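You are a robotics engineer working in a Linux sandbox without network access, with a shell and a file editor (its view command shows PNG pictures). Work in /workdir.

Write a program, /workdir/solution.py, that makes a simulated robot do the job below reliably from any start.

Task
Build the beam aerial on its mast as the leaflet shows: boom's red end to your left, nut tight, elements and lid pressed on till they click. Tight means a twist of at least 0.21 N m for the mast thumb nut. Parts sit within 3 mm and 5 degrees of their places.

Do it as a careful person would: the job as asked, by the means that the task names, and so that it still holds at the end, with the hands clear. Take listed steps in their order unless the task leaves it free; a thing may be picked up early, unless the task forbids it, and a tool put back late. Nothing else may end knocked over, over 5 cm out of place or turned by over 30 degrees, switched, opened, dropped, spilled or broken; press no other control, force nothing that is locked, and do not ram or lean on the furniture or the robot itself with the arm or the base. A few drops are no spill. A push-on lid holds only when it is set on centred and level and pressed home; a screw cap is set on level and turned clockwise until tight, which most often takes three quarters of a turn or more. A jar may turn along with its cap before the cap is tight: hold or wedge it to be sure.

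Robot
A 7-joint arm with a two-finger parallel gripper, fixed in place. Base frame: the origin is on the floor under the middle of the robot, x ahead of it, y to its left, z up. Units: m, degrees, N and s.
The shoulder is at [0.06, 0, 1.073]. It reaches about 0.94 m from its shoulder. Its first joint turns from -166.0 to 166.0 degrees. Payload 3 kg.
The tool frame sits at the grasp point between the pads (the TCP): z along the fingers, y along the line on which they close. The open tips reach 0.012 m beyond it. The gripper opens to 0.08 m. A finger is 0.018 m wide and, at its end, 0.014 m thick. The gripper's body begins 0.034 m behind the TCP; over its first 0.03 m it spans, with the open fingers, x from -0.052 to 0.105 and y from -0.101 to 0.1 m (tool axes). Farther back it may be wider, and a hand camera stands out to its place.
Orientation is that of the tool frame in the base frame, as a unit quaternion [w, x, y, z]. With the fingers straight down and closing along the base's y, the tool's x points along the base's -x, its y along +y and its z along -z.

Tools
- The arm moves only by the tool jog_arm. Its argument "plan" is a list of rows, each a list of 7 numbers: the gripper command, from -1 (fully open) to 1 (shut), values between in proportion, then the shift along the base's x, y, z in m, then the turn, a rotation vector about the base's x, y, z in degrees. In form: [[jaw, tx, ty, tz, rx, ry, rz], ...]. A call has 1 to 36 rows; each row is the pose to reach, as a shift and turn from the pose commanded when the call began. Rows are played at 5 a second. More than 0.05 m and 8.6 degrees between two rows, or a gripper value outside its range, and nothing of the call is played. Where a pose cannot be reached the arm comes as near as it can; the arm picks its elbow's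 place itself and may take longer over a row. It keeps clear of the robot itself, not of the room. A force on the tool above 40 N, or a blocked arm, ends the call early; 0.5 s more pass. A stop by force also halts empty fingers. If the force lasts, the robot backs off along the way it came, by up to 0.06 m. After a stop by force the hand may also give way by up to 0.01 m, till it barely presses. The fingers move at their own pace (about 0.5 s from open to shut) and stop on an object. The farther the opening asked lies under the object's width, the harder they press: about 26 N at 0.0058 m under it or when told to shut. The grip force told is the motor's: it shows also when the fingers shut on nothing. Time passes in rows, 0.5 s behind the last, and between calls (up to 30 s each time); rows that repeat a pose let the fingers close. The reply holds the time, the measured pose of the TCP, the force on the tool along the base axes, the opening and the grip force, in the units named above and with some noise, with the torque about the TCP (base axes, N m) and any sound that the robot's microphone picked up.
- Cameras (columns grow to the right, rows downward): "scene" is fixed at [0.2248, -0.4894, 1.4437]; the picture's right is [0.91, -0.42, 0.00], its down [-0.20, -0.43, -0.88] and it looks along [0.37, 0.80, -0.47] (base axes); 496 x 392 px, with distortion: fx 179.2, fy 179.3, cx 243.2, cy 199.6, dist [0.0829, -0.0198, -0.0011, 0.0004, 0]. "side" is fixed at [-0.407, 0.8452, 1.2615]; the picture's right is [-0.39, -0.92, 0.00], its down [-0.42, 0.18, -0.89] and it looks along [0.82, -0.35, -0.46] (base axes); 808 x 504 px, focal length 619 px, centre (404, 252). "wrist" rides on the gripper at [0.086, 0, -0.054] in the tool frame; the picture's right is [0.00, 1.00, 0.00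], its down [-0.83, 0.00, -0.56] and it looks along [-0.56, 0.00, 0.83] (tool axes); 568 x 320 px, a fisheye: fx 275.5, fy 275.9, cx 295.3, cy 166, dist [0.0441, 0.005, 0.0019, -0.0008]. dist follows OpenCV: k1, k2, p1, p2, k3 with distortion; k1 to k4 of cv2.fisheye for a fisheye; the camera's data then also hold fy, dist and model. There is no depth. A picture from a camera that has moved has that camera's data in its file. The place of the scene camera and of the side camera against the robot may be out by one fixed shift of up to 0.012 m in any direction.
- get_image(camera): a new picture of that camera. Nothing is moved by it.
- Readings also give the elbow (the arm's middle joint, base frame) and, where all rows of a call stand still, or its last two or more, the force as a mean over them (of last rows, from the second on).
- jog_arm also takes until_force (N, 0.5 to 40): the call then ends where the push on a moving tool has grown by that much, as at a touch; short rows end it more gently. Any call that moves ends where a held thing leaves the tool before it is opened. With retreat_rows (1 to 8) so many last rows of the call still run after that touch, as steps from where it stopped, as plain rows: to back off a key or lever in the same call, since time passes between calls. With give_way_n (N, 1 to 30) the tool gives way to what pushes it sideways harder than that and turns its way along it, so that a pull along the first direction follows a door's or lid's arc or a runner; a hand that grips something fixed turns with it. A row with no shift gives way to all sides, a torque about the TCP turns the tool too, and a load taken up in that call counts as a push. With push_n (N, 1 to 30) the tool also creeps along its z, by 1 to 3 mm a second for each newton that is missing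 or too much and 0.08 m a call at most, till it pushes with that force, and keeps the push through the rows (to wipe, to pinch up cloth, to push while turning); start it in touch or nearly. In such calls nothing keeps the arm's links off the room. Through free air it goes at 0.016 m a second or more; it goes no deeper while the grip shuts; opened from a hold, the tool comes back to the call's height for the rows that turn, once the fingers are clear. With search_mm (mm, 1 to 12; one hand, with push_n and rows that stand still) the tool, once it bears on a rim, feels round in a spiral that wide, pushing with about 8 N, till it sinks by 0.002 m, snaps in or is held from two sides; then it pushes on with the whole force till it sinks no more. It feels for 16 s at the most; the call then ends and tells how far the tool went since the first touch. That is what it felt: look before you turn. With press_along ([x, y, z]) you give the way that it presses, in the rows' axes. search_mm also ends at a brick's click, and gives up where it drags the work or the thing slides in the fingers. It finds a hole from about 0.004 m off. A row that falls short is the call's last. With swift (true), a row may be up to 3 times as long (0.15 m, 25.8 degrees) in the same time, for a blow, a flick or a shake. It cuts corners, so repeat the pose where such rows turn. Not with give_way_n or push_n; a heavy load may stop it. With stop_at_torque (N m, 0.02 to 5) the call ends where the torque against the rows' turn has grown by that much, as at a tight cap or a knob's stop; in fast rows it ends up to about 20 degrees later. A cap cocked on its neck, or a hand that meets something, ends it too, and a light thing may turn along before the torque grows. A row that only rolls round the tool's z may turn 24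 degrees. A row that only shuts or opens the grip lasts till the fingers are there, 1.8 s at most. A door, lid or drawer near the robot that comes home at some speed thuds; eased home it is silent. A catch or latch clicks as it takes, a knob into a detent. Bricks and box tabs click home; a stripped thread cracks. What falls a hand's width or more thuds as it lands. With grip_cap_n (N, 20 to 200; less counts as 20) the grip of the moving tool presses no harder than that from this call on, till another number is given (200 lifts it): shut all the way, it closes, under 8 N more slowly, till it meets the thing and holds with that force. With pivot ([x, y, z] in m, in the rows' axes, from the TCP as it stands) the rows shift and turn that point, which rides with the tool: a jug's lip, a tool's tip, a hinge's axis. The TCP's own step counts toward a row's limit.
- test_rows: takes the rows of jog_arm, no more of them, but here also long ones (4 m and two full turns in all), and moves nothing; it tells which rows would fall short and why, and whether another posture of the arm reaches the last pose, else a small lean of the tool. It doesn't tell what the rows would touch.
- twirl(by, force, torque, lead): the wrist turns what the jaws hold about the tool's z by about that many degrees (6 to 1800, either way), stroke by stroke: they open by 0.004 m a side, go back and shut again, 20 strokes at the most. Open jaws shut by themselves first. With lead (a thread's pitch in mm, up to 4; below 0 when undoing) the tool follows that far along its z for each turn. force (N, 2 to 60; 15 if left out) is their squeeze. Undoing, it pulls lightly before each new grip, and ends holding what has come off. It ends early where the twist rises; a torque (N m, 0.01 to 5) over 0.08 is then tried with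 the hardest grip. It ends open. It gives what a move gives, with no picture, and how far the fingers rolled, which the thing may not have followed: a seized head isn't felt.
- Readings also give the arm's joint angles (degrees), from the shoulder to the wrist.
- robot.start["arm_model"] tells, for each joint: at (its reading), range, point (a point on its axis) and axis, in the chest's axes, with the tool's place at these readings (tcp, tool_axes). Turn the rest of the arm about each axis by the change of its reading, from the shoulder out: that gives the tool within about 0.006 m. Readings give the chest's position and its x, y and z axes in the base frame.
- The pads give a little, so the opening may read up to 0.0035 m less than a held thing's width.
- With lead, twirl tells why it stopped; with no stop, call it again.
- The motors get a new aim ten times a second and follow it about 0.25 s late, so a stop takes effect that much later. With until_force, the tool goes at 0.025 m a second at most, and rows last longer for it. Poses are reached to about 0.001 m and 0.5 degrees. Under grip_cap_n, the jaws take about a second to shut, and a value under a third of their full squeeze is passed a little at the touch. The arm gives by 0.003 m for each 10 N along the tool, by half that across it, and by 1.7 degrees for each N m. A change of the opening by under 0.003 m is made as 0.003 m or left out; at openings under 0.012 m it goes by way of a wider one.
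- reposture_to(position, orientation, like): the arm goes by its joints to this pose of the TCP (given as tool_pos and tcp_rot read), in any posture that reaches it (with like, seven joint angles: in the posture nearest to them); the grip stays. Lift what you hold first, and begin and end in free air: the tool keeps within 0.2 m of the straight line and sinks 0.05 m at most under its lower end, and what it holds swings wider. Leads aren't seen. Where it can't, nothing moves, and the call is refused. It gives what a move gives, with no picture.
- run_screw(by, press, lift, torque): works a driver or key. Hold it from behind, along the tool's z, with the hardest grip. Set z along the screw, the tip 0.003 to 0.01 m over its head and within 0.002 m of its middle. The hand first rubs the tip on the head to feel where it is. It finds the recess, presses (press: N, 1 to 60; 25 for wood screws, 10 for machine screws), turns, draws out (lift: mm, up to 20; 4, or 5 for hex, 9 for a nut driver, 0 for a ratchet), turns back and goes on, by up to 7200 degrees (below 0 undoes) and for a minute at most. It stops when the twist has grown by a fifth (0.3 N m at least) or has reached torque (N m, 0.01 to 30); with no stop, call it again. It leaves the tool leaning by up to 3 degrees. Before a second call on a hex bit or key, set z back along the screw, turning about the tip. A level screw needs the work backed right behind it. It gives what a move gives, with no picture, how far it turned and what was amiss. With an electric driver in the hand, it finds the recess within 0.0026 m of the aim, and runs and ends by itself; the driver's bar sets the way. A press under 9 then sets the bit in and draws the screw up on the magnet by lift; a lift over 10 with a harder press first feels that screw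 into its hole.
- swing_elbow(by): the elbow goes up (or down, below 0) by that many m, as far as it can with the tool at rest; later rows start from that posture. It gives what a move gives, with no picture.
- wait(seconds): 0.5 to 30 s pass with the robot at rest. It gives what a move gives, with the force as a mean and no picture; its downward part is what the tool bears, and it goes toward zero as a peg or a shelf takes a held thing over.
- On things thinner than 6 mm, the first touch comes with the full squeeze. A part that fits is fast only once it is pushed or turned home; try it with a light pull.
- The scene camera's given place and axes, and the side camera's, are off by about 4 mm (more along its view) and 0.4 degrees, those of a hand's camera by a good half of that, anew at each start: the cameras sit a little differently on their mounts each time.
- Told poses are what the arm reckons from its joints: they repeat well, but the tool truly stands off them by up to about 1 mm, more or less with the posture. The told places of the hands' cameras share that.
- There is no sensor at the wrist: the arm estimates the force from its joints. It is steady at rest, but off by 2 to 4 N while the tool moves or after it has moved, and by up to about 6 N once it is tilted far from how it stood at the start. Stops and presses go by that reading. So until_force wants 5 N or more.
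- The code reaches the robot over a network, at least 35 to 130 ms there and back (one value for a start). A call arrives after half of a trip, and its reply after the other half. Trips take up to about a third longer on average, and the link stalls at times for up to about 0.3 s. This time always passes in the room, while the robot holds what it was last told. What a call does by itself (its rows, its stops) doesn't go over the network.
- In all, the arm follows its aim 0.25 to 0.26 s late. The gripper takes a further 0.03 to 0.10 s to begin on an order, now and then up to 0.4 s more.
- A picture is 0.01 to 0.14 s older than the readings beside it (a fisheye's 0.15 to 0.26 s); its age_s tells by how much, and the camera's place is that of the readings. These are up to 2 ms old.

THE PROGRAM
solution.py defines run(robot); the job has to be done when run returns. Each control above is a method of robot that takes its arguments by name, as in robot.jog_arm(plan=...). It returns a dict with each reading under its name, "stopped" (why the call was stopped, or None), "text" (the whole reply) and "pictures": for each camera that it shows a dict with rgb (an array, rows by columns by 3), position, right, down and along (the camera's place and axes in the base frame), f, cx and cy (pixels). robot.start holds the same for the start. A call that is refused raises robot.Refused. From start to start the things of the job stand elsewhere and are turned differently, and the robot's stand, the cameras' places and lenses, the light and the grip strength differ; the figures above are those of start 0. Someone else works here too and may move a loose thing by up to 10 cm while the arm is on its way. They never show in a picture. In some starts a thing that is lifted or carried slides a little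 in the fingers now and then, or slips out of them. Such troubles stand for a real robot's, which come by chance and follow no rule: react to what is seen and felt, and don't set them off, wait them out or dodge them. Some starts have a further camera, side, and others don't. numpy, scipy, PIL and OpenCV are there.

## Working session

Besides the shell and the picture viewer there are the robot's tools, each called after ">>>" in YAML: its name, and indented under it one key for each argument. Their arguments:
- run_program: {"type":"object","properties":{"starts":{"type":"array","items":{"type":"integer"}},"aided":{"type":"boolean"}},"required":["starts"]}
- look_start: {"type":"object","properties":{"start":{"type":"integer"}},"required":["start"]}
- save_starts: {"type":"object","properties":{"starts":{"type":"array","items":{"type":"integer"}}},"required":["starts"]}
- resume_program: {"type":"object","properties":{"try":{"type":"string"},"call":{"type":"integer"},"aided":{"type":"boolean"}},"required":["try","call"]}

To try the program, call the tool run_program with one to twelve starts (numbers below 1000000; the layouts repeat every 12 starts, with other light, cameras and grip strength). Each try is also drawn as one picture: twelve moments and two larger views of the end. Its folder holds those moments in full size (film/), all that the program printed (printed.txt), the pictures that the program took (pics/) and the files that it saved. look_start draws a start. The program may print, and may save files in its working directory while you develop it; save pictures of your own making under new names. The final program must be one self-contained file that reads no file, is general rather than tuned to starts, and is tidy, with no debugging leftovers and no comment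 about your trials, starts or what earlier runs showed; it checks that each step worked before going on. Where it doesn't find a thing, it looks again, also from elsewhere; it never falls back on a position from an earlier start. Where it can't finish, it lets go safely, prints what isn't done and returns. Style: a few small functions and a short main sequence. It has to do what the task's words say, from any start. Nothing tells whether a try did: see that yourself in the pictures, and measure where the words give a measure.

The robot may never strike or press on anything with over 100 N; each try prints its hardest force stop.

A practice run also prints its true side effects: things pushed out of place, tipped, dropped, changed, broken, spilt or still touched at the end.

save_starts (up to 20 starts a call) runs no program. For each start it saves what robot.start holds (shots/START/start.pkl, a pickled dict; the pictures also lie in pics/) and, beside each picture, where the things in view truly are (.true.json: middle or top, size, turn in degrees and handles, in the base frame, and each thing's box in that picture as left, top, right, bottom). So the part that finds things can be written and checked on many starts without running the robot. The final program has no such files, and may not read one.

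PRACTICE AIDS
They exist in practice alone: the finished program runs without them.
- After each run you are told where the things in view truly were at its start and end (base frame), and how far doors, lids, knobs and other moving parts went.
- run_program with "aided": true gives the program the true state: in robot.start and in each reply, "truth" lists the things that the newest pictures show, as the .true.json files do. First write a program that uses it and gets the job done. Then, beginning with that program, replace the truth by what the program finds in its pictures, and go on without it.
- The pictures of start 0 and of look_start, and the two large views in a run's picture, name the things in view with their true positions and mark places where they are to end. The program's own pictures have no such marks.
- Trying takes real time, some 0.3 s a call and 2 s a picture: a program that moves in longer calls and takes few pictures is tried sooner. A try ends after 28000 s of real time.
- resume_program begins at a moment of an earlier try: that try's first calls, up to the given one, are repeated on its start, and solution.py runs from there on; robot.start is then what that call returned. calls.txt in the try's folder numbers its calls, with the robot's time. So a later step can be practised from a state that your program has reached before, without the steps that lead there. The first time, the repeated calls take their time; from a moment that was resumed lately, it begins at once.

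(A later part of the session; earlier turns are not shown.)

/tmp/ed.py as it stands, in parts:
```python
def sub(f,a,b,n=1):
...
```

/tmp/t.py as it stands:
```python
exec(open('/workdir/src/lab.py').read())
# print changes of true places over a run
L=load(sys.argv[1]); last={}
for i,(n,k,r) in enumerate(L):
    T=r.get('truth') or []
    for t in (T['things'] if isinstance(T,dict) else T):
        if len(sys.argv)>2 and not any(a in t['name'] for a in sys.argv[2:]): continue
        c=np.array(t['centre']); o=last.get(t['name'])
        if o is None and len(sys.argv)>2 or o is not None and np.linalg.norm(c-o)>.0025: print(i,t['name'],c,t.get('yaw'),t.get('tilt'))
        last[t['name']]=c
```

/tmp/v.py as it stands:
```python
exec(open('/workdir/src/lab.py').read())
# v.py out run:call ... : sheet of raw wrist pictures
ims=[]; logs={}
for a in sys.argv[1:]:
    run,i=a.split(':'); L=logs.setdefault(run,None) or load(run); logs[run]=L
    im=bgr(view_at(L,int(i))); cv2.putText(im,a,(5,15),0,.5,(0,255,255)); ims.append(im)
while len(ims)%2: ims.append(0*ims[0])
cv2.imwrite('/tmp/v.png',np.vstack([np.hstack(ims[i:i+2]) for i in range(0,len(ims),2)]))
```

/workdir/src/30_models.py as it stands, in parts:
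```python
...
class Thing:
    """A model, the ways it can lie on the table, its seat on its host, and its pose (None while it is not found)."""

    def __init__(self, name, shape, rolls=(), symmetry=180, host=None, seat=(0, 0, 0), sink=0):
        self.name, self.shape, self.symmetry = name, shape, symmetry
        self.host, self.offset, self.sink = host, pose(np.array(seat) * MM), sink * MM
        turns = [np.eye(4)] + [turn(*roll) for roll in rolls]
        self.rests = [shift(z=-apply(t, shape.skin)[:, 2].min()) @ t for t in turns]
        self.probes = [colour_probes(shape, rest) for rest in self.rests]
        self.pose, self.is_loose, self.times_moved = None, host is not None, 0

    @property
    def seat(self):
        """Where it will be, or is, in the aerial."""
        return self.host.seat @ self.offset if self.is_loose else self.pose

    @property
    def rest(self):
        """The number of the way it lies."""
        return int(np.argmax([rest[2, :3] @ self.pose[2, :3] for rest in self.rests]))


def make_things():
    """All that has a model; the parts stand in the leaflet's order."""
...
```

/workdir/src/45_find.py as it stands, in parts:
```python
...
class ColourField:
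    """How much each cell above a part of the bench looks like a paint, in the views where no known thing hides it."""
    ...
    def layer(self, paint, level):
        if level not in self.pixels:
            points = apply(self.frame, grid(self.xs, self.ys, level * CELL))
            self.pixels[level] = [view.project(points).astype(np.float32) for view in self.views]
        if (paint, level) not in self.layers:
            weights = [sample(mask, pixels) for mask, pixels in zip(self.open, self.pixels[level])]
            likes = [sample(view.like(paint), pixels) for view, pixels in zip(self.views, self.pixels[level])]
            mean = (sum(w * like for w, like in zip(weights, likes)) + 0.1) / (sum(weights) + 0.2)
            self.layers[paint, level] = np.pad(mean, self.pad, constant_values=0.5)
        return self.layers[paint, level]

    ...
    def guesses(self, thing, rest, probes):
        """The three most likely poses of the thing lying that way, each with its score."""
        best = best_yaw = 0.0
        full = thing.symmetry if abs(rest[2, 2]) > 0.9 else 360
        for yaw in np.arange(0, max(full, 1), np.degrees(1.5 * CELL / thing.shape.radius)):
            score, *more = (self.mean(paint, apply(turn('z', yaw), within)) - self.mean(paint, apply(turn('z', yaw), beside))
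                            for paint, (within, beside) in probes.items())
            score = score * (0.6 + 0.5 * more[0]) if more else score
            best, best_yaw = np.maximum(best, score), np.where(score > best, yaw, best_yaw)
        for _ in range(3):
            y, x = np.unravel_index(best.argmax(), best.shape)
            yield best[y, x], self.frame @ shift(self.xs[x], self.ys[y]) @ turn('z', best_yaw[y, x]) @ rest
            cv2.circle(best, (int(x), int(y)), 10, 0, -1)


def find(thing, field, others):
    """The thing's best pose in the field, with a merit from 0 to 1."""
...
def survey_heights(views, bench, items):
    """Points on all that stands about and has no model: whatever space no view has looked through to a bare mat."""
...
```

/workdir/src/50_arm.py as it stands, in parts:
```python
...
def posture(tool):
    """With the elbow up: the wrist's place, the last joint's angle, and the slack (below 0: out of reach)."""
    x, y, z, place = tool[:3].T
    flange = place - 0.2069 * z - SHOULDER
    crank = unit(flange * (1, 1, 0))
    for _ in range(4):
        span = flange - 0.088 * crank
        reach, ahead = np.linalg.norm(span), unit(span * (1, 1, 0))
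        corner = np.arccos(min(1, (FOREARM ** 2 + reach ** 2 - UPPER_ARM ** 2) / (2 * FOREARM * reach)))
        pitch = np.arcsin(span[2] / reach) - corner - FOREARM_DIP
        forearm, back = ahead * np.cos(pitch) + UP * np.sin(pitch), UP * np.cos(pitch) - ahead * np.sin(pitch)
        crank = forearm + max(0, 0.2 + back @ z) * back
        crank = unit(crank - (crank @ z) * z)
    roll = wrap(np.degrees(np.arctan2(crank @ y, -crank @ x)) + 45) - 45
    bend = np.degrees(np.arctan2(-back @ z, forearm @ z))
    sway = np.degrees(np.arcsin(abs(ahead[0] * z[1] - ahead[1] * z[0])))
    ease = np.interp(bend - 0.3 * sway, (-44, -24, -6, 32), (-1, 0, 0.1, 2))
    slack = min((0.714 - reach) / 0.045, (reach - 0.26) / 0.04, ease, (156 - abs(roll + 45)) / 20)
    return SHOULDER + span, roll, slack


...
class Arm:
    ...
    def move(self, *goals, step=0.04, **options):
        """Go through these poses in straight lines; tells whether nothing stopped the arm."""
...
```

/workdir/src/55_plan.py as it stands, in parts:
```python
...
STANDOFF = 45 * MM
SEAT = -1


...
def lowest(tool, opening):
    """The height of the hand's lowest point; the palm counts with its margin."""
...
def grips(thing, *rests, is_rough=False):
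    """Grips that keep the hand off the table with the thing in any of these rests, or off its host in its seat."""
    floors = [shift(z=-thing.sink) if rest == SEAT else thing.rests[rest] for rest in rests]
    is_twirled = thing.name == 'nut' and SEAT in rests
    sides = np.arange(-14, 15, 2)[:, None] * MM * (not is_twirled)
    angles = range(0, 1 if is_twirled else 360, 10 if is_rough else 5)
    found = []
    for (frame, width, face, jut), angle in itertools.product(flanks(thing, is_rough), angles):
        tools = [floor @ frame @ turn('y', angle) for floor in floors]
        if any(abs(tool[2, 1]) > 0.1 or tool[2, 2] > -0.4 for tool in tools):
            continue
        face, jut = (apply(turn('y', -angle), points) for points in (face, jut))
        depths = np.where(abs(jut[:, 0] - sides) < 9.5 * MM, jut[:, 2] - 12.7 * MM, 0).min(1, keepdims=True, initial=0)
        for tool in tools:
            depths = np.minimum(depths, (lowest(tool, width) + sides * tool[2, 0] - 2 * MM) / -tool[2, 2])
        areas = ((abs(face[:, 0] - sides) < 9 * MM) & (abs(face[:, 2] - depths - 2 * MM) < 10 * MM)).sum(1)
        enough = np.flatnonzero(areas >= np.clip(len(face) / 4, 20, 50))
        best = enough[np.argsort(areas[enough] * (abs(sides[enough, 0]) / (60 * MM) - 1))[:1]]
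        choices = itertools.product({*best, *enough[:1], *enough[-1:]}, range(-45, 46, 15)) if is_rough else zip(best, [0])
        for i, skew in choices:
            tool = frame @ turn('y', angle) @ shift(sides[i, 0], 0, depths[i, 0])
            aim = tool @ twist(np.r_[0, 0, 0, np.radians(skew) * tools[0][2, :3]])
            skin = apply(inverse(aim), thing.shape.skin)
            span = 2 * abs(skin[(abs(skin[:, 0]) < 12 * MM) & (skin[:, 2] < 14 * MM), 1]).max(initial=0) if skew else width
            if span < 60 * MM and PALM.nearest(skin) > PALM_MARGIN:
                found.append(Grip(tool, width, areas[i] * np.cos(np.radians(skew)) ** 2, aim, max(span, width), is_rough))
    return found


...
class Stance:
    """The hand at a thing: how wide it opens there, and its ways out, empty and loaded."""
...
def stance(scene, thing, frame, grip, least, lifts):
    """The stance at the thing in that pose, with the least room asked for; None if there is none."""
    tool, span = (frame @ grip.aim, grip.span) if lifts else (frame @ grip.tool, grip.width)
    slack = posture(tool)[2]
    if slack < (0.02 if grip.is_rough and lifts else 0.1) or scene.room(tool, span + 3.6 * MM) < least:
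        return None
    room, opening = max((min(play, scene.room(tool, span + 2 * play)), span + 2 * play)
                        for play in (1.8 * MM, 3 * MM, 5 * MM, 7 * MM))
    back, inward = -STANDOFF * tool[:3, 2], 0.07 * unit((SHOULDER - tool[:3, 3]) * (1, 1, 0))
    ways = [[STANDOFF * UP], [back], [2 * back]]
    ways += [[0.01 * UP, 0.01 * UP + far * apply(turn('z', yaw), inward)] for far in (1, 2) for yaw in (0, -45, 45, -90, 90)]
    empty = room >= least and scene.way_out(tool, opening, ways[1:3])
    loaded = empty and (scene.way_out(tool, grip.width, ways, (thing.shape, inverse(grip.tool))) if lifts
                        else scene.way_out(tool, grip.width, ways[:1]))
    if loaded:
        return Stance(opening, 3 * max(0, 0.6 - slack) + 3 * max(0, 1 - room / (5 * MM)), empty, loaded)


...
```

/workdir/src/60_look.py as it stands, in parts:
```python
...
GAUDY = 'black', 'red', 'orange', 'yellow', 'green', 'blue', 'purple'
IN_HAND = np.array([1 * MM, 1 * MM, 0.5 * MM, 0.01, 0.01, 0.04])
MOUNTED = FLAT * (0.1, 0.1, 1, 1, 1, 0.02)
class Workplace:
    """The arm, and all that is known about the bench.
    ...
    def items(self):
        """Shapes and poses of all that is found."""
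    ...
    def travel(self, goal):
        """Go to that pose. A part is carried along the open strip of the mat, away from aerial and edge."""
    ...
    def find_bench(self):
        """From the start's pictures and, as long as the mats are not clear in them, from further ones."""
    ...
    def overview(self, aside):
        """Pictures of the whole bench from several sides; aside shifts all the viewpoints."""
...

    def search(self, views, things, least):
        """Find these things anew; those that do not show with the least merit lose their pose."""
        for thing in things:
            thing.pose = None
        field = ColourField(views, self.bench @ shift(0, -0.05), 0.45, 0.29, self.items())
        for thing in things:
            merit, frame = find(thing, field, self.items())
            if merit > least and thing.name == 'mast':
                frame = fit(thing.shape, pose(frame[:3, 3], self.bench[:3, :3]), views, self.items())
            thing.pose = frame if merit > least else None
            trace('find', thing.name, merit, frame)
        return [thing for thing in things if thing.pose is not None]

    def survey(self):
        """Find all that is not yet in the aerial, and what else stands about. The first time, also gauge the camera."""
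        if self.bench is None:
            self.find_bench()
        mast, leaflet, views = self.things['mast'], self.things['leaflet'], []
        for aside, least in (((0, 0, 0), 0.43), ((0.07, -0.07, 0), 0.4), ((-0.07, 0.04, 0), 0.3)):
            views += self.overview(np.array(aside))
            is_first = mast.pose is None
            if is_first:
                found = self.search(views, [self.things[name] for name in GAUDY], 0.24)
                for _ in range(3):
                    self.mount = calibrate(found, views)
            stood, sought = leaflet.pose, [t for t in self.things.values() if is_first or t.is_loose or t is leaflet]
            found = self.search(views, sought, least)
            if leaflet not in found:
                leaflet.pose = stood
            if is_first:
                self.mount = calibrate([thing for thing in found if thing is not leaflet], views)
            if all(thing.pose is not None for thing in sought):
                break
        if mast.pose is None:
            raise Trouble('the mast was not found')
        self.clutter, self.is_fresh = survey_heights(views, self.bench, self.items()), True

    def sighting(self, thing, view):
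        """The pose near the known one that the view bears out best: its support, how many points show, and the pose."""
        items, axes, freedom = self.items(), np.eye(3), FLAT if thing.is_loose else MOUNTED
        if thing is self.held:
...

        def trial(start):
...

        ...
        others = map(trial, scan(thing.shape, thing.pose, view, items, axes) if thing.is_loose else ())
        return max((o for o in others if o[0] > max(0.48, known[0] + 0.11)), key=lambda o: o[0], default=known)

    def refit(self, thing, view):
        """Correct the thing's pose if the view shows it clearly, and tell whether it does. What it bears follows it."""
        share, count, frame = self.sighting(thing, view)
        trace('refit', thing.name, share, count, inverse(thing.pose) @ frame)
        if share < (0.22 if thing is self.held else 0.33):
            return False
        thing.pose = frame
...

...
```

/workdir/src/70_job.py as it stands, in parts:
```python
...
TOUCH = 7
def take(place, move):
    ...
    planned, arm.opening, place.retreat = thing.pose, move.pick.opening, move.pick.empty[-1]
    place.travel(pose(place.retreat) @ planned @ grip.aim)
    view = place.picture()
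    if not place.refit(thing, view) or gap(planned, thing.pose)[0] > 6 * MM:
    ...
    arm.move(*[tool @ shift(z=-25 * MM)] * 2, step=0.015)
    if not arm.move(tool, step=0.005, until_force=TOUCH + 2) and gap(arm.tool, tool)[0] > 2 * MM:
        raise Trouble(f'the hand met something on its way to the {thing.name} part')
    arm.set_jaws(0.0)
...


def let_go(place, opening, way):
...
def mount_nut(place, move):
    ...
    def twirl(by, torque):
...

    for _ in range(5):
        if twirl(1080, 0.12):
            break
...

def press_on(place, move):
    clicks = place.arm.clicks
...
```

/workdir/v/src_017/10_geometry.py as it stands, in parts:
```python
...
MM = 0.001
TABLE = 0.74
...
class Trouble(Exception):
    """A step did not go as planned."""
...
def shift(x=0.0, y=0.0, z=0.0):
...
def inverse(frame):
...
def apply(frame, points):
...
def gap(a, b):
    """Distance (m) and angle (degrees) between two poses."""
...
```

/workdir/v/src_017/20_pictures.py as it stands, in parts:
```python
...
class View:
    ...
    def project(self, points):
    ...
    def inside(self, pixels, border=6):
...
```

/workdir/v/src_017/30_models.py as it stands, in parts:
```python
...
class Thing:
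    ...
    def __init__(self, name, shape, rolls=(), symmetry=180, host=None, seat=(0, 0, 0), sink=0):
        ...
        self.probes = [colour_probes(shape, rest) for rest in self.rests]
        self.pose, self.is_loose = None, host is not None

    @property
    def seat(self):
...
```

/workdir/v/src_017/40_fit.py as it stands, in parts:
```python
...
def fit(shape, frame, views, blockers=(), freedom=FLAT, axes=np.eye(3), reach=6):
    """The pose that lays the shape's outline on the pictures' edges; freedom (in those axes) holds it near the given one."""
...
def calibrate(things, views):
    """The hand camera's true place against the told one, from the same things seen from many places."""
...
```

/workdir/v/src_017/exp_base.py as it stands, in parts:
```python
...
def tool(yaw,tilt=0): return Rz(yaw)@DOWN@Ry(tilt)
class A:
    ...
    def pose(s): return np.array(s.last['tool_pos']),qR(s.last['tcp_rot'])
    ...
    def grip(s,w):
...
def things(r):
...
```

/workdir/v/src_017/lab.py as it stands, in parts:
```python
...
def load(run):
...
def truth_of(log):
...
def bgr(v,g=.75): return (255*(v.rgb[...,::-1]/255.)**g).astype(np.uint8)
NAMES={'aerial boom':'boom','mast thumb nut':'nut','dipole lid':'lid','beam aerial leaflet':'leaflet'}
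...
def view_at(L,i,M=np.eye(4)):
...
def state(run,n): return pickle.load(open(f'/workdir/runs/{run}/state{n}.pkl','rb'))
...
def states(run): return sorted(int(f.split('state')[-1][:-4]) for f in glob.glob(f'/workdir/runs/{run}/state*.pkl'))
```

```bash
cd /workdir && export OMP_NUM_THREADS=1 OPENBLAS_NUM_THREADS=1 && python3 /tmp/tw.py 022_start{24,25,26,27,28,29,30,31,33,35}; grep -h 'twirl 0.12' runs/022_*/trace.txt | grep None | awk '{printf "%s ", $0}' | grep -o '\[[^]]*\]\[0' | tr -d '\n' | sed 's/\[0//g'; python3 - <<'EOF'
exec(open('/workdir/src/lab.py').read())
L=load('022_start29')
print()
for j in (140,141,142,143): print(L[j][2]['text'][:900]); print()
EOF
```

```text
022_start24 F 41.30  | 0.12 rolled 209 STOP yaw -29.0 | 0.3 rolled 41 STOP yaw -47.0
022_start25 F 30.90  | 0.12 rolled 209 STOP yaw 163.0 | 0.3 rolled 60 - yaw 150.0 | 0.26 rolled 2 STOP yaw 148.0
022_start26 F 31.50  | 0.12 rolled 184 STOP yaw -34.0 | 0.3 rolled 2 STOP yaw -49.0
022_start27 F 39.10  | 0.12 rolled 184 STOP yaw -46.0 | 0.3 rolled 1 STOP yaw -61.0
022_start28 F 39.30  | 0.12 rolled 185 STOP yaw -6.0 | 0.3 rolled 2 STOP yaw -21.0
022_start29 F 36.50  | 0.12 rolled 136 STOP yaw 161.0 | 0.3 rolled 60 - yaw 145.0 | 0.26 rolled 60 - yaw 144.0 | 0.22 rolled 22 STOP yaw 143.0
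022_start30 F 29.70  | 0.12 rolled 286 STOP yaw -23.0 | 0.3 rolled 47 STOP yaw -45.0
022_start31 F 26.50  | 0.12 rolled 260 STOP yaw 160.0 | 0.3 rolled 60 - yaw 153.0 | 0.26 rolled 2 STOP yaw 148.0
022_start33 F 36.30  | 0.12 rolled 208 STOP yaw 176.0 | 0.3 rolled 60 - yaw 162.0 | 0.26 rolled 1 STOP yaw 161.0
022_start35 F 40.20  | 0.12 rolled 184 STOP yaw 132.0 | 0.3 rolled 11 STOP yaw 118.0
[-1.6  0.4  4.5][-0.5  0.5  1.8][ 0.3 -0.5  3.4][-0.2 -0.3  0.4][-1.5  1.8  3.1][-1.1  1.5  1.7][-0.9  0.3  2.7][-0.8  0.6  0.5][-1.4  1.3  2.6][-1.7  1.5  1.8][-1.   0.1  3.5][-0.8  0.1  2.4][ 1.1 -1.5  2.7][ 1.2 -0.8  0.2][1.6 0.2 2.9][1.5 0.3 2.1].1 0.7 3.8][-0.4  1.   1.9][-0.6  0.2 -2.4][-0.7 -0.3  1.6][-0.6 -0.2  0.4]
t: 383.0
tool_pos: [0.393, 0.6472, 0.8329]
tcp_rot: [0.006, -0.079, 0.997, 0.008]
wrist_force: [1.7, -1.2, 1.9]
mean force: [1.61, -1.12, 1.92]
wrist_torque: [0.04, -0.05, 0.06]
width: 0.041
finger_force: 0.1
joint angles: [58.6, 48.0, 5.4, 82.4, -5.5, 48.6, 56.6]
elbow: [0.2051, 0.2508, 1.223]
chest position: [-0.0, 0.0001, 1.073]
chest axes: [[1.0, 0.0, 0.0], [0.0, 1.0, 0.0], [0.0, 0.0, 1.0]]
fingers rolled: 136.0
strokes: 3
stopped: the twist at the wrist rose to the torque asked for

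t: 397.5
tool_pos: [0.3925, 0.6468, 0.8329]
tcp_rot: [0.003, 0.067, 0.998, 0.009]
wrist_force: [1.6, 0.1, 1.8]
mean force: [1.89, 0.12, 1.83]
wrist_torque: [0.04, 0.13, 0.12]
width: 0.0418
finger_force: 0.0
joint angles: [60.7, 47.8, 2.7, 82.6, -2.3, 48.5, 71.6]
elbow: [0.1981, 0.2541, 1.224]
chest position: [-0.0, 0.0001, 1.073]
chest axes: [[1.0, 0.0, 0.0], [0.0, 1.0, 0.0], [0.0, 0.0, 1.0]]
fingers rolled: 60.0
strokes: 2

t: 420.6
tool_pos: [0.3925, 0.647, 0.8333]
tcp_rot: [0.006, 0.098, 0.995, 0.009]
wrist_force: [1.4, -0.4, 1.7]
mean force: [1.47, -0.37, 1.53]
wrist_torque: [0.03, 0.11, 0.04]
width: 0.0422
finger_force: 0.0
joint angles: [61.4, 47.8, 1.9, 82.7, -2.2, 48.4, 75.4]
elbow: [0.1959, 0.255, 1.2241]
chest position: [-0.0, 0.0001, 1.073]
chest axes: [[1.0, 0.0, 0.0], [0.0, 1.0, 0.0], [0.0, 0.0, 1.0]]
fingers rolled: 60.0
strokes: 3

t: 439.1
tool_pos: [0.3928, 0.6468, 0.8333]
tcp_rot: [0.001, 0.326, 0.945, 0.004]
wrist_force: [0.7, 0.1, 0.8]
mean force: [0.68, 0.05, 0.87]
wrist_torque: [0.16, -0.27, 0.02]
width: 0.0423
finger_force: 0.0
joint angles: [65.0, 48.1, -2.9, 81.8, 2.7, 49.6, 99.5]
elbow: [0.1859, 0.261, 1.2221]
chest position: [-0.0, 0.0001, 1.073]
chest axes: [[1.0, 0.0, 0.0], [0.0, 1.0, 0.0], [0.0, 0.0, 1.0]]
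fingers rolled: 22.0
strokes: 2
stopped: the twist at the wrist rose to the torque asked for
```

```bash
cd /workdir && export OMP_NUM_THREADS=1 OPENBLAS_NUM_THREADS=1 && python3 /tmp/v.py 022_start35:78 022_start27:232 022_start32:143 022_start27:227; python3 /tmp/t.py 022_start27 green | sed -n 1,8p; python3 /tmp/why.py 022_start33 90 lid | head
```

```text
0 green director element [0.353 0.628 0.753] -25.0 0
228 green director element [0.353 0.628 0.799] -25.0 0
229 green director element [0.348 0.569 0.832] -169.0 16
230 green director element [0.348 0.559 0.798] 164.0 17
233 green director element [0.348 0.559 0.842] 164.0 17
234 green director element [0.347 0.612 0.833] -52.0 17
235 green director element [0.352 0.629 0.796] -24.0 8
236 green director element [0.353 0.629 0.754] -24.0 8
```

View /tmp/v.png

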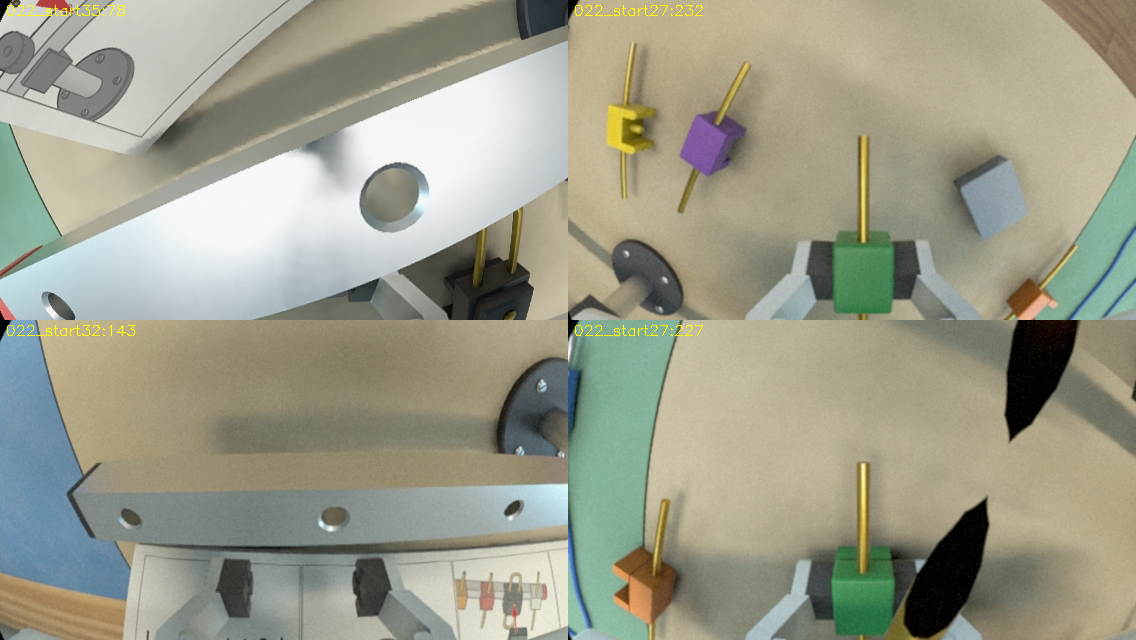

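View /tmp/why.png

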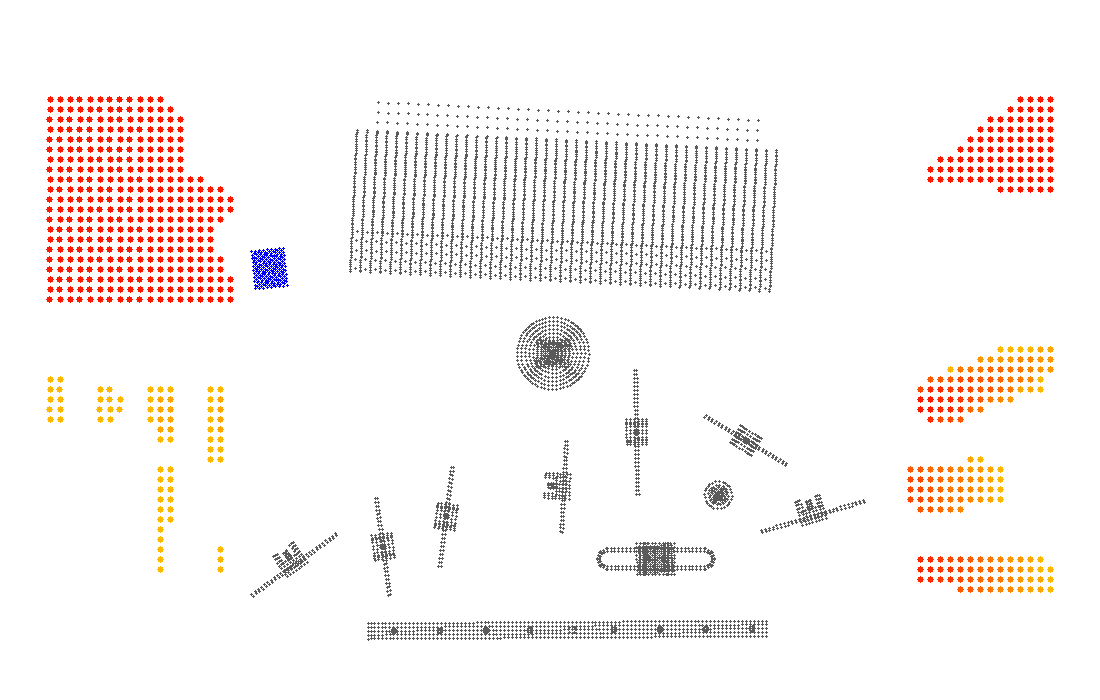

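```bash
cd /workdir && export OMP_NUM_THREADS=1 OPENBLAS_NUM_THREADS=1 && cat runs/022_*/trace.txt runs/017_start{6,9,10,13,16,20,23}/trace.txt | grep ' refit ' | awk '$6<48 || $5<0.4 || $5~/mm/ {print $4,$5,$6}' | sort | uniq -c | sort -k2,2 -k4n | awk '{printf "%s %s %s; ", $2,$3,$4}'; echo; cat runs/022_*/trace.txt | grep neighbour | cut -d' ' -f4- | tr '\n' ';'
```

```text
black 0.38 186.40; blue 0.38 101.40; boom 0.38 185.40; boom 0.38 187.80; boom 0.39 239.00; boom 0.39 289.60; boom 0.38 341.80; green 0.20 110.80; green 0.24 112.80; lid 0.0mm 0.0mm; lid 0.99 9.00; lid 0.88 17.00; lid 0.92 34.00; lid 0.07 55.80; lid 0.08 68.40; lid 0.10 68.80; lid 15.8mm 70.00; lid 0.37 77.40; lid 0.23 78.40; lid 0.38 79.60; lid 0.37 91.60; nut 13.4mm 4.00; nut 24.9mm 7.00; nut 9.0mm 9.00; nut 6.5mm 10.00; nut 0.72 15.60; nut 0.83 47.80; nut 0.08 66.20; orange 0.72 24.00; purple 0.55 24.00; red 0.0mm 0.0mm; red 0.70 46.20; red 0.25 158.60; white 0.62 29.20; white 34.3mm 218.60; yellow 0.82 20.80; yellow 0.27 102.40; yellow 0.34 114.40; 
lid 0.36 65.00;
```

```bash
cd /workdir && export OMP_NUM_THREADS=1 OPENBLAS_NUM_THREADS=1 && python3 - <<'EOF'
exec(open('/tmp/ed.py').read())
sub('45_find.py','''            mean = (sum(w * like for w, like in zip(weights, likes)) + 0.1) / (sum(weights) + 0.2)
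            self.layers[paint, level] = np.pad(mean, self.pad, constant_values=0.5)''','''            mean = sum(w * like for w, like in zip(weights, likes)) / (sum(weights) + 0.2)
            self.layers[paint, level] = np.pad(mean, self.pad)''')
sub('45_find.py','The three most likely','The four most likely')
sub('45_find.py','for _ in range(3):\n            y, x','for _ in range(4):\n            y, x')
s=open('/workdir/src/60_look.py').read()
a=s.index('    def search(self'); b=s.index('    def sighting(')
s=s[:a]+'''    def search(self, views, things, least):
        """Find these things anew, the smallest and plainest last. What does not show with the least merit loses its pose."""
        for thing in things:
            thing.pose = None
        for is_plain in (False, True):
            field = ColourField(views, self.bench @ shift(0, -0.05), 0.45, 0.29, self.items())
            for thing in (thing for thing in things if (thing.name in PLAIN) == is_plain):
                merit, frame = find(thing, field, self.items())
                if merit > least and thing.name == 'mast':
                    frame = fit(thing.shape, pose(frame[:3, 3], self.bench[:3, :3]), views, self.items())
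                thing.pose = frame if merit > least else None
                trace('find', thing.name, merit, frame)
        return [thing for thing in things if thing.pose is not None]

    def survey(self):
        """Find all that is not yet in the aerial, and what else stands about. The first time, also gauge the camera."""
        if self.bench is None:
            self.find_bench()
        mast, views = self.things['mast'], []
        for aside, least in (((0, 0, 0), 0.43), ((0.07, -0.07, 0), 0.4), ((-0.07, 0.04, 0), 0.3)):
            views += self.overview(np.array(aside))
            is_first = mast.pose is None
            if is_first:
                found = self.search(views, [self.things[name] for name in GAUDY], 0.24)
                for _ in range(3):
                    self.mount = calibrate(found, views)
            found = self.search(views, [t for t in self.things.values() if t.is_loose or t.pose is None], least)
            if is_first:
                self.mount = calibrate([thing for thing in found if thing.name != 'leaflet'], views)
            if all(thing.pose is not None for thing in self.things.values()):
                break
        if mast.pose is None:
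            raise Trouble('the mast was not found')
        self.clutter, self.is_fresh = survey_heights(views, self.bench, self.items()), True

'''+s[b:]
open('/workdir/src/60_look.py','w').write(s)
sub('60_look.py',"""IN_HAND =""","""PLAIN = 'nut', 'lid'
IN_HAND =""")
sub('60_look.py','''        return max((o for o in others if o[0] > max(0.48, known[0] + 0.11)), key=lambda o: o[0], default=known)''','''        return max((o for o in others if o[0] > max(0.48, known[0] + 0.11) and o[1] > 35), key=lambda o: o[0], default=known)''')
sub('60_look.py','''        """Correct the thing's pose if the view shows it clearly, and tell whether it does. What it bears follows it."""
''','''        """Correct the thing's pose by the view, and tell whether it is there. What it bears follows it.

        Where something hides it from the camera, only a fresh survey vouches for it.
        """
''')
sub('60_look.py','''        if share < (0.22 if''','''        if count < 15:
            return self.is_fresh
        if share < (0.22 if''')
s=open('/workdir/src/70_job.py').read()
a=s.index('    for _ in range(5):\n        if twirl(1080'); b=s.index('def press_on(')
s=s[:a]+'''    for _ in range(12):
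        is_down = twirl(540, 0.12)
        arm.move(shift(z=grip_point[2] + 4 * MM - arm.tool[2, 3]) @ arm.tool, step=0.003)
        if is_down and any(twirl(60, torque) for torque in (0.3, 0.26, 0.22)):
            return seat
    raise Trouble('the nut did not come tight')


'''+s[b:]
open('/workdir/src/70_job.py','w').write(s)
EOF
cat > /tmp/sv.py <<'EOF'
exec(open('/workdir/src/lab.py').read())
# replays the search of a survey whose 8 pictures end at that call; compares with the truth
import types
for a in sys.argv[1:]:
    run,n=a.split(':'); n=int(n); L=load(run); S=states(run); st=max([s for s in S if s<n-20],default=None)
    p=Workplace.__new__(Workplace); p.held=None; p.things=make_things()
    _,p.bench,p.clutter,p.mount,p.cast,T=state(run,st if st is not None else S[0])
    if st is not None:
        for k,(x,y) in T.items(): p.things[k].pose,p.things[k].is_loose=x,y
    idx=[j for j in range(n+1) if L[j][0]=='get_image'][-8:]
    V=[]
    for j in idx:
        v=view_at(L,j,p.mount); v.tones-=np.float32(p.cast); V.append(v)
    tr=truth_of(L[:n+1]); C={NAMES.get(k,k.split()[0] if 'element' in k else None):t for k,t in tr.items()}; out=[]
    def trace(_,name,merit,frame):
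        e=np.linalg.norm(apply(frame,p.things[name].shape.middle)[:2]-C[name]['centre'][:2])*1e3 if frame is not None and name in C and name!='leaflet' else 0
        out.append(f'{name[:3]} {merit:.2f}'+(f' !!{e:.0f}mm' if e>4 else ''))
    t0=time.time(); p.search(V,[t for t in p.things.values() if t.is_loose or t.pose is None],.43); print(a,round(time.time()-t0),' '.join(out)); del L
EOF
python3 /tmp/sv.py 022_start32:{169,222,275} 016_start4:{423,449} 017_start23:429 022_start{24,25,26,27}:24 > /tmp/o1 2>&1 & python3 /tmp/sv.py 022_start{28,29,30,31,32,33,35}:24 022_start34:{24,30} > /tmp/o2 2>&1; wait; cat /tmp/o1 /tmp/o2
```

```text
022_start32:169 9 whi 0.62 bla 0.58 red 0.65 ora 0.56 yel 0.67 gre 0.62 blu 0.66 pur 0.67 nut 0.34 !!533mm lid 0.64
022_start32:222 9 whi 0.62 bla 0.57 red 0.65 ora 0.59 yel 0.67 gre 0.59 blu 0.67 pur 0.68 nut 0.25 !!550mm lid 0.62
022_start32:275 9 whi 0.61 bla 0.58 red 0.65 ora 0.58 yel 0.66 gre 0.63 blu 0.66 pur 0.67 nut 0.30 !!535mm lid 0.61
016_start4:423 1 lid 0.40 !!451mm
016_start4:449 1 lid 0.37 !!449mm
017_start23:429 1 lid 0.66
022_start24:24 11 mas 0.56 lea 0.78 boo 0.83 whi 0.75 bla 0.60 red 0.70 ora 0.70 yel 0.76 gre 0.69 blu 0.75 pur 0.74 nut 0.86 lid 0.80
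022_start25:24 12 mas 0.71 lea 0.77 boo 0.77 whi 0.66 bla 0.58 red 0.62 ora 0.58 yel 0.65 gre 0.64 blu 0.65 pur 0.66 nut 0.85 lid 0.64
022_start26:24 11 mas 0.69 lea 0.75 boo 0.78 whi 0.65 bla 0.60 red 0.60 ora 0.59 yel 0.69 gre 0.62 blu 0.68 pur 0.66 nut 0.79 lid 0.80
022_start27:24 12 mas 0.53 lea 0.83 boo 0.81 whi 0.56 bla 0.50 red 0.56 ora 0.63 yel 0.58 gre 0.64 blu 0.65 pur 0.64 nut 0.82 lid 0.60
022_start28:24 11 mas 0.50 lea 0.70 boo 0.78 whi 0.56 bla 0.59 red 0.58 ora 0.65 yel 0.59 gre 0.63 blu 0.63 pur 0.61 nut 0.82 lid 0.61
022_start29:24 12 mas 0.45 lea 0.76 boo 0.75 whi 0.57 bla 0.54 red 0.64 ora 0.61 yel 0.64 gre 0.60 blu 0.63 pur 0.63 nut 0.80 lid 0.61
022_start30:24 11 mas 0.69 lea 0.72 boo 0.82 whi 0.63 bla 0.61 red 0.63 ora 0.70 yel 0.71 gre 0.72 blu 0.71 pur 0.70 nut 0.87 lid 0.75
022_start31:24 11 mas 0.49 lea 0.73 boo 0.73 whi 0.52 bla 0.50 red 0.58 ora 0.56 yel 0.56 gre 0.61 blu 0.69 pur 0.61 nut 0.81 lid 0.59
022_start32:24 12 mas 0.56 lea 0.75 boo 0.80 whi 0.62 bla 0.57 red 0.64 ora 0.59 yel 0.65 gre 0.62 blu 0.67 pur 0.67 nut 0.83 lid 0.65
022_start33:24 11 mas 0.57 lea 0.73 boo 0.74 whi 0.63 bla 0.61 red 0.66 ora 0.64 yel 0.66 gre 0.68 blu 0.78 pur 0.69 nut 0.81 lid 0.65
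022_start35:24 11 mas 0.56 lea 0.74 boo 0.83 whi 0.67 bla 0.62 red 0.75 ora 0.63 yel 0.71 gre 0.70 blu 0.71 pur 0.71 nut 0.84 lid 0.68
022_start34:24 11 mas 0.62 lea 0.77 boo 0.63 whi 0.50 bla 0.54 red 0.56 ora 0.58 yel 0.57 gre 0.56 blu 0.56 pur 0.57 nut 0.70 lid 0.58
022_start34:30 11 mas 0.65 lea 0.68 boo 0.72 whi 0.53 bla 0.56 red 0.60 ora 0.61 yel 0.57 gre 0.60 blu 0.58 pur 0.59 nut 0.78 lid 0.63
```

```bash
cd /workdir && export OMP_NUM_THREADS=1 OPENBLAS_NUM_THREADS=1 && cat > /tmp/crop.py <<'EOF'
exec(open('/workdir/src/lab.py').read())
# crop.py RUN:CALL:prefix ... : the last 8 pictures around the true place of that thing
rows=[]
for a in sys.argv[1:]:
    run,n,name=a.split(':'); n=int(n); L=load(run); M=state(run,states(run)[0])[3]
    c=np.array([t for k,t in truth_of(L[:n+1]).items() if k.startswith(name)][0]['centre']); ims=[]
    for j in [j for j in range(n+1) if L[j][0]=='get_image'][-8:]:
        v=view_at(L,j,M); q=v.project(c); im=cv2.getRectSubPix(bgr(v),(70,70),tuple(map(float,q)))*v.inside(q,0); im=cv2.resize(im.astype(np.uint8),None,fx=2,fy=2); cv2.circle(im,(70,70),2,(0,0,255),-1); ims.append(im)
    rows.append(np.hstack(ims)); del L
cv2.imwrite('/tmp/v.png',np.vstack(rows))
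EOF
python3 /tmp/crop.py "022_start32:169:mast th" "022_start32:193:mast th" "016_start4:423:dipole lid" "016_start4:449:dipole lid"
```

```text
(no output)
```

View /tmp/v.png

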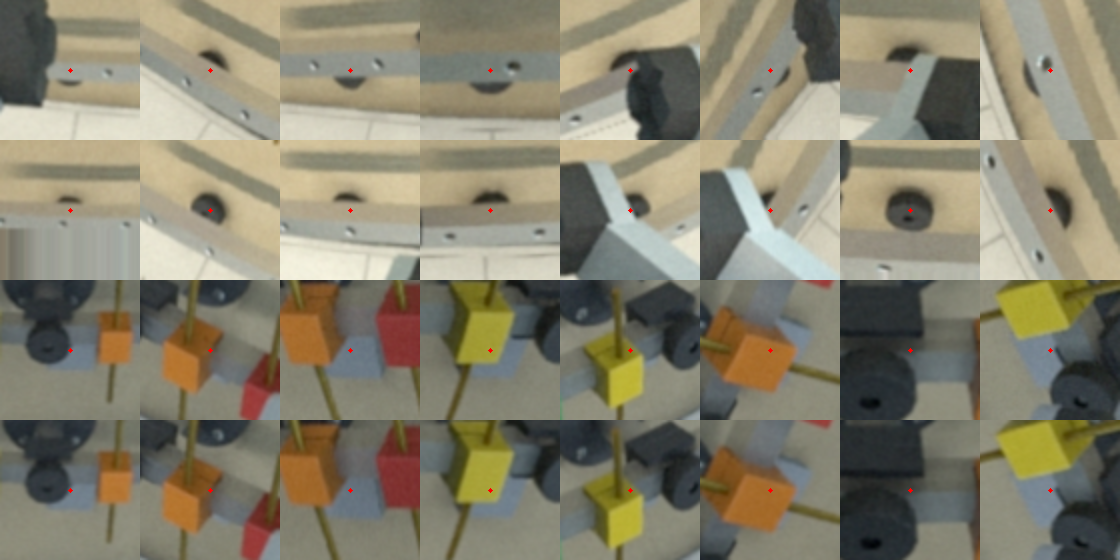

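```bash
cd /workdir && export OMP_NUM_THREADS=1 OPENBLAS_NUM_THREADS=1 && python3 - <<'EOF'
exec(open('/tmp/ed.py').read())
sub('60_look.py','(-0.07, 0.04, 0), 0.3)','(-0.07, 0.07, 0), 0.3)')
sub('30_models.py','''        self.pose, self.is_loose, self.times_moved = None, host is not None, 0
''','''        self.pose, self.is_loose = None, host is not None
        self.times_moved, self.tries = 0, []
''')
sub('30_models.py','''and its pose (None while it is not found)."""
''','''and its pose (None while it is not found).

    Tries are the tool's poses with which the hand has gone for it so far.
    """
''')
sub('55_plan.py','''        return Stance(opening, 3 * max(0, 0.6 - slack) + 3 * max(0, 1 - room / (5 * MM)), empty, loaded)''','''        repeats = sum(np.less(gap(tool, tried), (15 * MM, 22)).all() for tried in thing.tries) if lifts else 0
        cost = 3 * max(0, 0.6 - slack) + 3 * max(0, 1 - room / (5 * MM)) + 2 * max(0, repeats - 1)
        return Stance(opening, cost, empty, loaded)''')
sub('70_job.py','''    place.travel(pose(place.retreat) @ planned @ grip.aim)
''','''    thing.tries.append(planned @ grip.aim)
    place.travel(pose(place.retreat) @ planned @ grip.aim)
''')
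sub('70_job.py','''    if not arm.move(tool, step=0.005, until_force=TOUCH + 2) and gap(arm.tool, tool)[0] > 2 * MM:
''','''    if not any(arm.move(tool, step=0.005, until_force=TOUCH + 2) or gap(arm.tool, tool)[0] < 2 * MM for _ in range(2)):
''')
EOF
sed -n '/^def take/,/^# -.* mounting/p;/^def build/,$p' src/70_job.py
```

```text
def take(place, move):
    """Go to the thing, look at it once more, grip it and lift it."""
    arm, thing, grip = place.arm, move.thing, move.grip
    planned, arm.opening, place.retreat = thing.pose, move.pick.opening, move.pick.empty[-1]
    thing.tries.append(planned @ grip.aim)
    place.travel(pose(place.retreat) @ planned @ grip.aim)
    view = place.picture()
    if not place.refit(thing, view) or gap(planned, thing.pose)[0] > 6 * MM:
        raise Trouble(f'the {thing.name} part is not where it was')
    place.check_neighbours(thing, thing.pose, view)
    tool = thing.pose @ grip.aim
    arm.move(*[tool @ shift(z=-25 * MM)] * 2, step=0.015)
    if not any(arm.move(tool, step=0.005, until_force=TOUCH + 2) or gap(arm.tool, tool)[0] < 2 * MM for _ in range(2)):
        raise Trouble(f'the hand met something on its way to the {thing.name} part')
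    arm.set_jaws(0.0)
    trace('grip', thing.name, arm.reply['width'] - grip.width, arm.reply['finger_force'], inverse(tool) @ arm.tool)
    if not grip.width - 3.5 * MM < arm.reply['width'] < grip.span + 1.5 * MM:
        arm.opening = move.pick.opening
        raise Trouble(f'the fingers missed the {thing.name} part')
    x, _, z = apply(inverse(arm.tool), tool[:3, 3])
    has_turned = arm.reply['width'] < grip.width + 1.5 * MM
    thing.pose = arm.tool @ shift(x, 0, z) @ inverse(grip.tool if has_turned else grip.aim)
    place.refit(thing, place.picture())
    place.held, place.load = thing, inverse(arm.tool) @ thing.pose
    place.lift = [pose(way) @ arm.tool for way in (np.zeros(3), *move.pick.loaded)]
    if not arm.move(*place.lift[1:], step=0.012):
        raise Trouble(f'the {thing.name} part was caught on something')


def let_go(place, opening, way):
    place.items()
    place.held = None
    place.arm.set_jaws(opening)
    place.arm.move(pose(way) @ place.arm.tool, step=0.015)


def put(place, goal):
    """Lower the held thing onto the table."""
    tool = goal @ inverse(place.load)
    place.arm.move(*[shift(z=25 * MM) @ tool] * 2, step=0.012)
    place.arm.move(shift(z=-1 * MM) @ tool, step=0.004, until_force=TOUCH)
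    trace('down', place.held.name, place.arm.stopped is not None, pose(place.arm.tool[:3, 3] - tool[:3, 3]))


def set_down(place, move):
    goal = move.goal @ move.grip.tool @ place.load if move.grip.is_rough else move.goal
    move.thing.times_moved += 1
    place.travel(shift(z=STANDOFF) @ goal @ inverse(place.load))
    view = place.picture()
    place.check_neighbours(move.thing, move.goal, view)
    if not move.grip.is_rough:
        place.refit_load(view)
    put(place, goal)
    let_go(place, max(move.place.opening, place.arm.reply['width'] + 6 * MM), move.place.empty[-1])
    move.thing.pose = goal
    if not place.refit(move.thing, place.picture()):
        raise Trouble(f'the {move.thing.name} part did not stay as it was set down')


def get_clear(place):
    """After a trouble: lay what is still held back where it came from, and take the hand away."""
    arm = place.arm
    if place.held and arm.reply['width'] > 1 * MM:
        with contextlib.suppress(Trouble, arm.robot.Refused):
            if gap(arm.tool, place.lift[0])[0] > gap(place.lift[-1], place.lift[0])[0]:
                arm.move(shift(z=STANDOFF) @ arm.tool, step=0.005, until_force=15)
                place.travel(place.lift[-1])
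            arm.move(*place.lift[-2::-1], step=0.005, until_force=TOUCH)
    let_go(place, max(arm.opening, arm.reply['width'] + 4 * MM), place.retreat)
    place.retreat = 0.02 * UP


# ---------------------------------------------------------------- mounting
def build(place):
    """Mount part after part. After a trouble, get clear and look again; five troubles with one part end the job."""
    troubles, must_look = collections.Counter(), not restore(place)
    while todo := place.planner.todo:
        try:
            if must_look:
                place.survey()
            checkpoint(place)
            move = place.planner.next_move()
            trace('move', move)
            carry_out(place, move)
            place.is_fresh = must_look = False
        except (Trouble, place.arm.robot.Refused) as trouble:
            print(f'{trouble}; looking again')
            trace('TROUBLE', trouble)
            get_clear(place)
            troubles[todo[0]] += 1
            must_look = True
            if troubles[todo[0]] == 5:
                return


def run(robot):
    place = Workplace(robot)
    build(place)
    place.arm.move(within_reach(shift(z=0.08) @ place.arm.tool))
    left = [thing.name for thing in place.planner.todo]
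    print('Not mounted: ' + ', '.join(left) if left else 'The aerial is built.')
```

```bash
cd /workdir && export OMP_NUM_THREADS=1 OPENBLAS_NUM_THREADS=1 && python3 - <<'EOF'
exec(open('/tmp/ed.py').read())
sub('70_job.py','''    if not arm.move(*place.lift[1:], step=0.012):
''','''    if not arm.move(*place.lift[1:], step=0.012):
        place.held = None
''')
sub('70_job.py','''            if gap(arm.tool, place.lift[0])[0] > gap(place.lift[-1], place.lift[0])[0]:
                arm.move(shift(z=STANDOFF) @ arm.tool, step=0.005, until_force=15)
                place.travel(place.lift[-1])
''','''            arm.move(shift(z=STANDOFF) @ arm.tool, step=0.005, until_force=15)
            place.travel(place.lift[-1])
''')
sub('70_job.py','''    let_go(place, max(arm.opening, arm.reply['width'] + 4 * MM), place.retreat)
''','''    with contextlib.suppress(Trouble, arm.robot.Refused):
        let_go(place, max(arm.opening, arm.reply['width'] + 4 * MM), place.retreat)
''')
sub('70_job.py','''    """Lower the held thing onto the table."""
    tool = goal @ inverse(place.load)
''','''    """Lower the held thing onto the table, or as near to it as the hand can go."""
    tool = goal @ inverse(place.load)
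    tool = shift(z=max(0, TABLE + 1 * MM - lowest(tool, place.arm.reply['width']))) @ tool
''')
sub('70_job.py','five troubles','eight troubles')
sub('70_job.py','== 5:','== 8:')
sub('55_plan.py','''    is_twirled = thing.name == 'nut' and SEAT in rests
''','''    if thing.name == 'nut' and rests[0] > rests[-1] >= 0:
        floors[-1] = shift(z=NUT_FALL) @ floors[-1]
    is_twirled = thing.name == 'nut' and SEAT in rests
''')
sub('55_plan.py','''SEAT = -1
''','''NUT_FALL = 7 * MM  # The nut is too flat to be turned over without letting it go from this height.
SEAT = -1
''')
EOF
python3 - <<'EOF'
exec(open('/workdir/src/lab.py').read())
T=make_things()
for n in ('nut','lid','black','green'):
    th=T[n]
    for r in ((2,1),(1,0),(3,0)):
        if r[0]>=len(th.rests): continue
        print(n,r,[(round(np.degrees(np.arcsin((th.rests[r[0]]@g.tool)[2,0]))),round(np.degrees(np.arcsin((th.rests[r[1]]@g.tool)[2,0]))),round(g.width*1e3),int(g.area)) for g in grips(th,*r)])
EOF
```

```text
nut (2, 1) []
nut (1, 0) [(55, -35, 27, 50), (-35, 55, 27, 53), (-30, 60, 27, 39)]
lid (2, 1) [(50, -40, 38, 79), (-30, 60, 38, 100), (-25, 65, 38, 57)]
lid (1, 0) [(60, -30, 38, 100), (65, -25, 38, 57), (-40, 50, 38, 79)]
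lid (3, 0) [(-40, 50, 32, 106), (60, -30, 32, 122), (65, -25, 32, 105)]
black (2, 1) [(50, -40, 38, 50), (55, -35, 38, 79), (60, -30, 38, 72), (-35, 55, 38, 51), (-30, 60, 38, 54), (-25, 65, 38, 51)]
black (1, 0) [(50, -40, 38, 72), (-35, 55, 38, 59), (-30, 60, 38, 87)]
green (2, 1) [(55, -35, 25, 124), (60, -30, 25, 92), (-40, 50, 25, 59), (-35, 55, 25, 104)]
green (1, 0) [(50, -40, 25, 51), (55, -35, 25, 59), (-35, 55, 25, 72), (-30, 60, 25, 62)]
```

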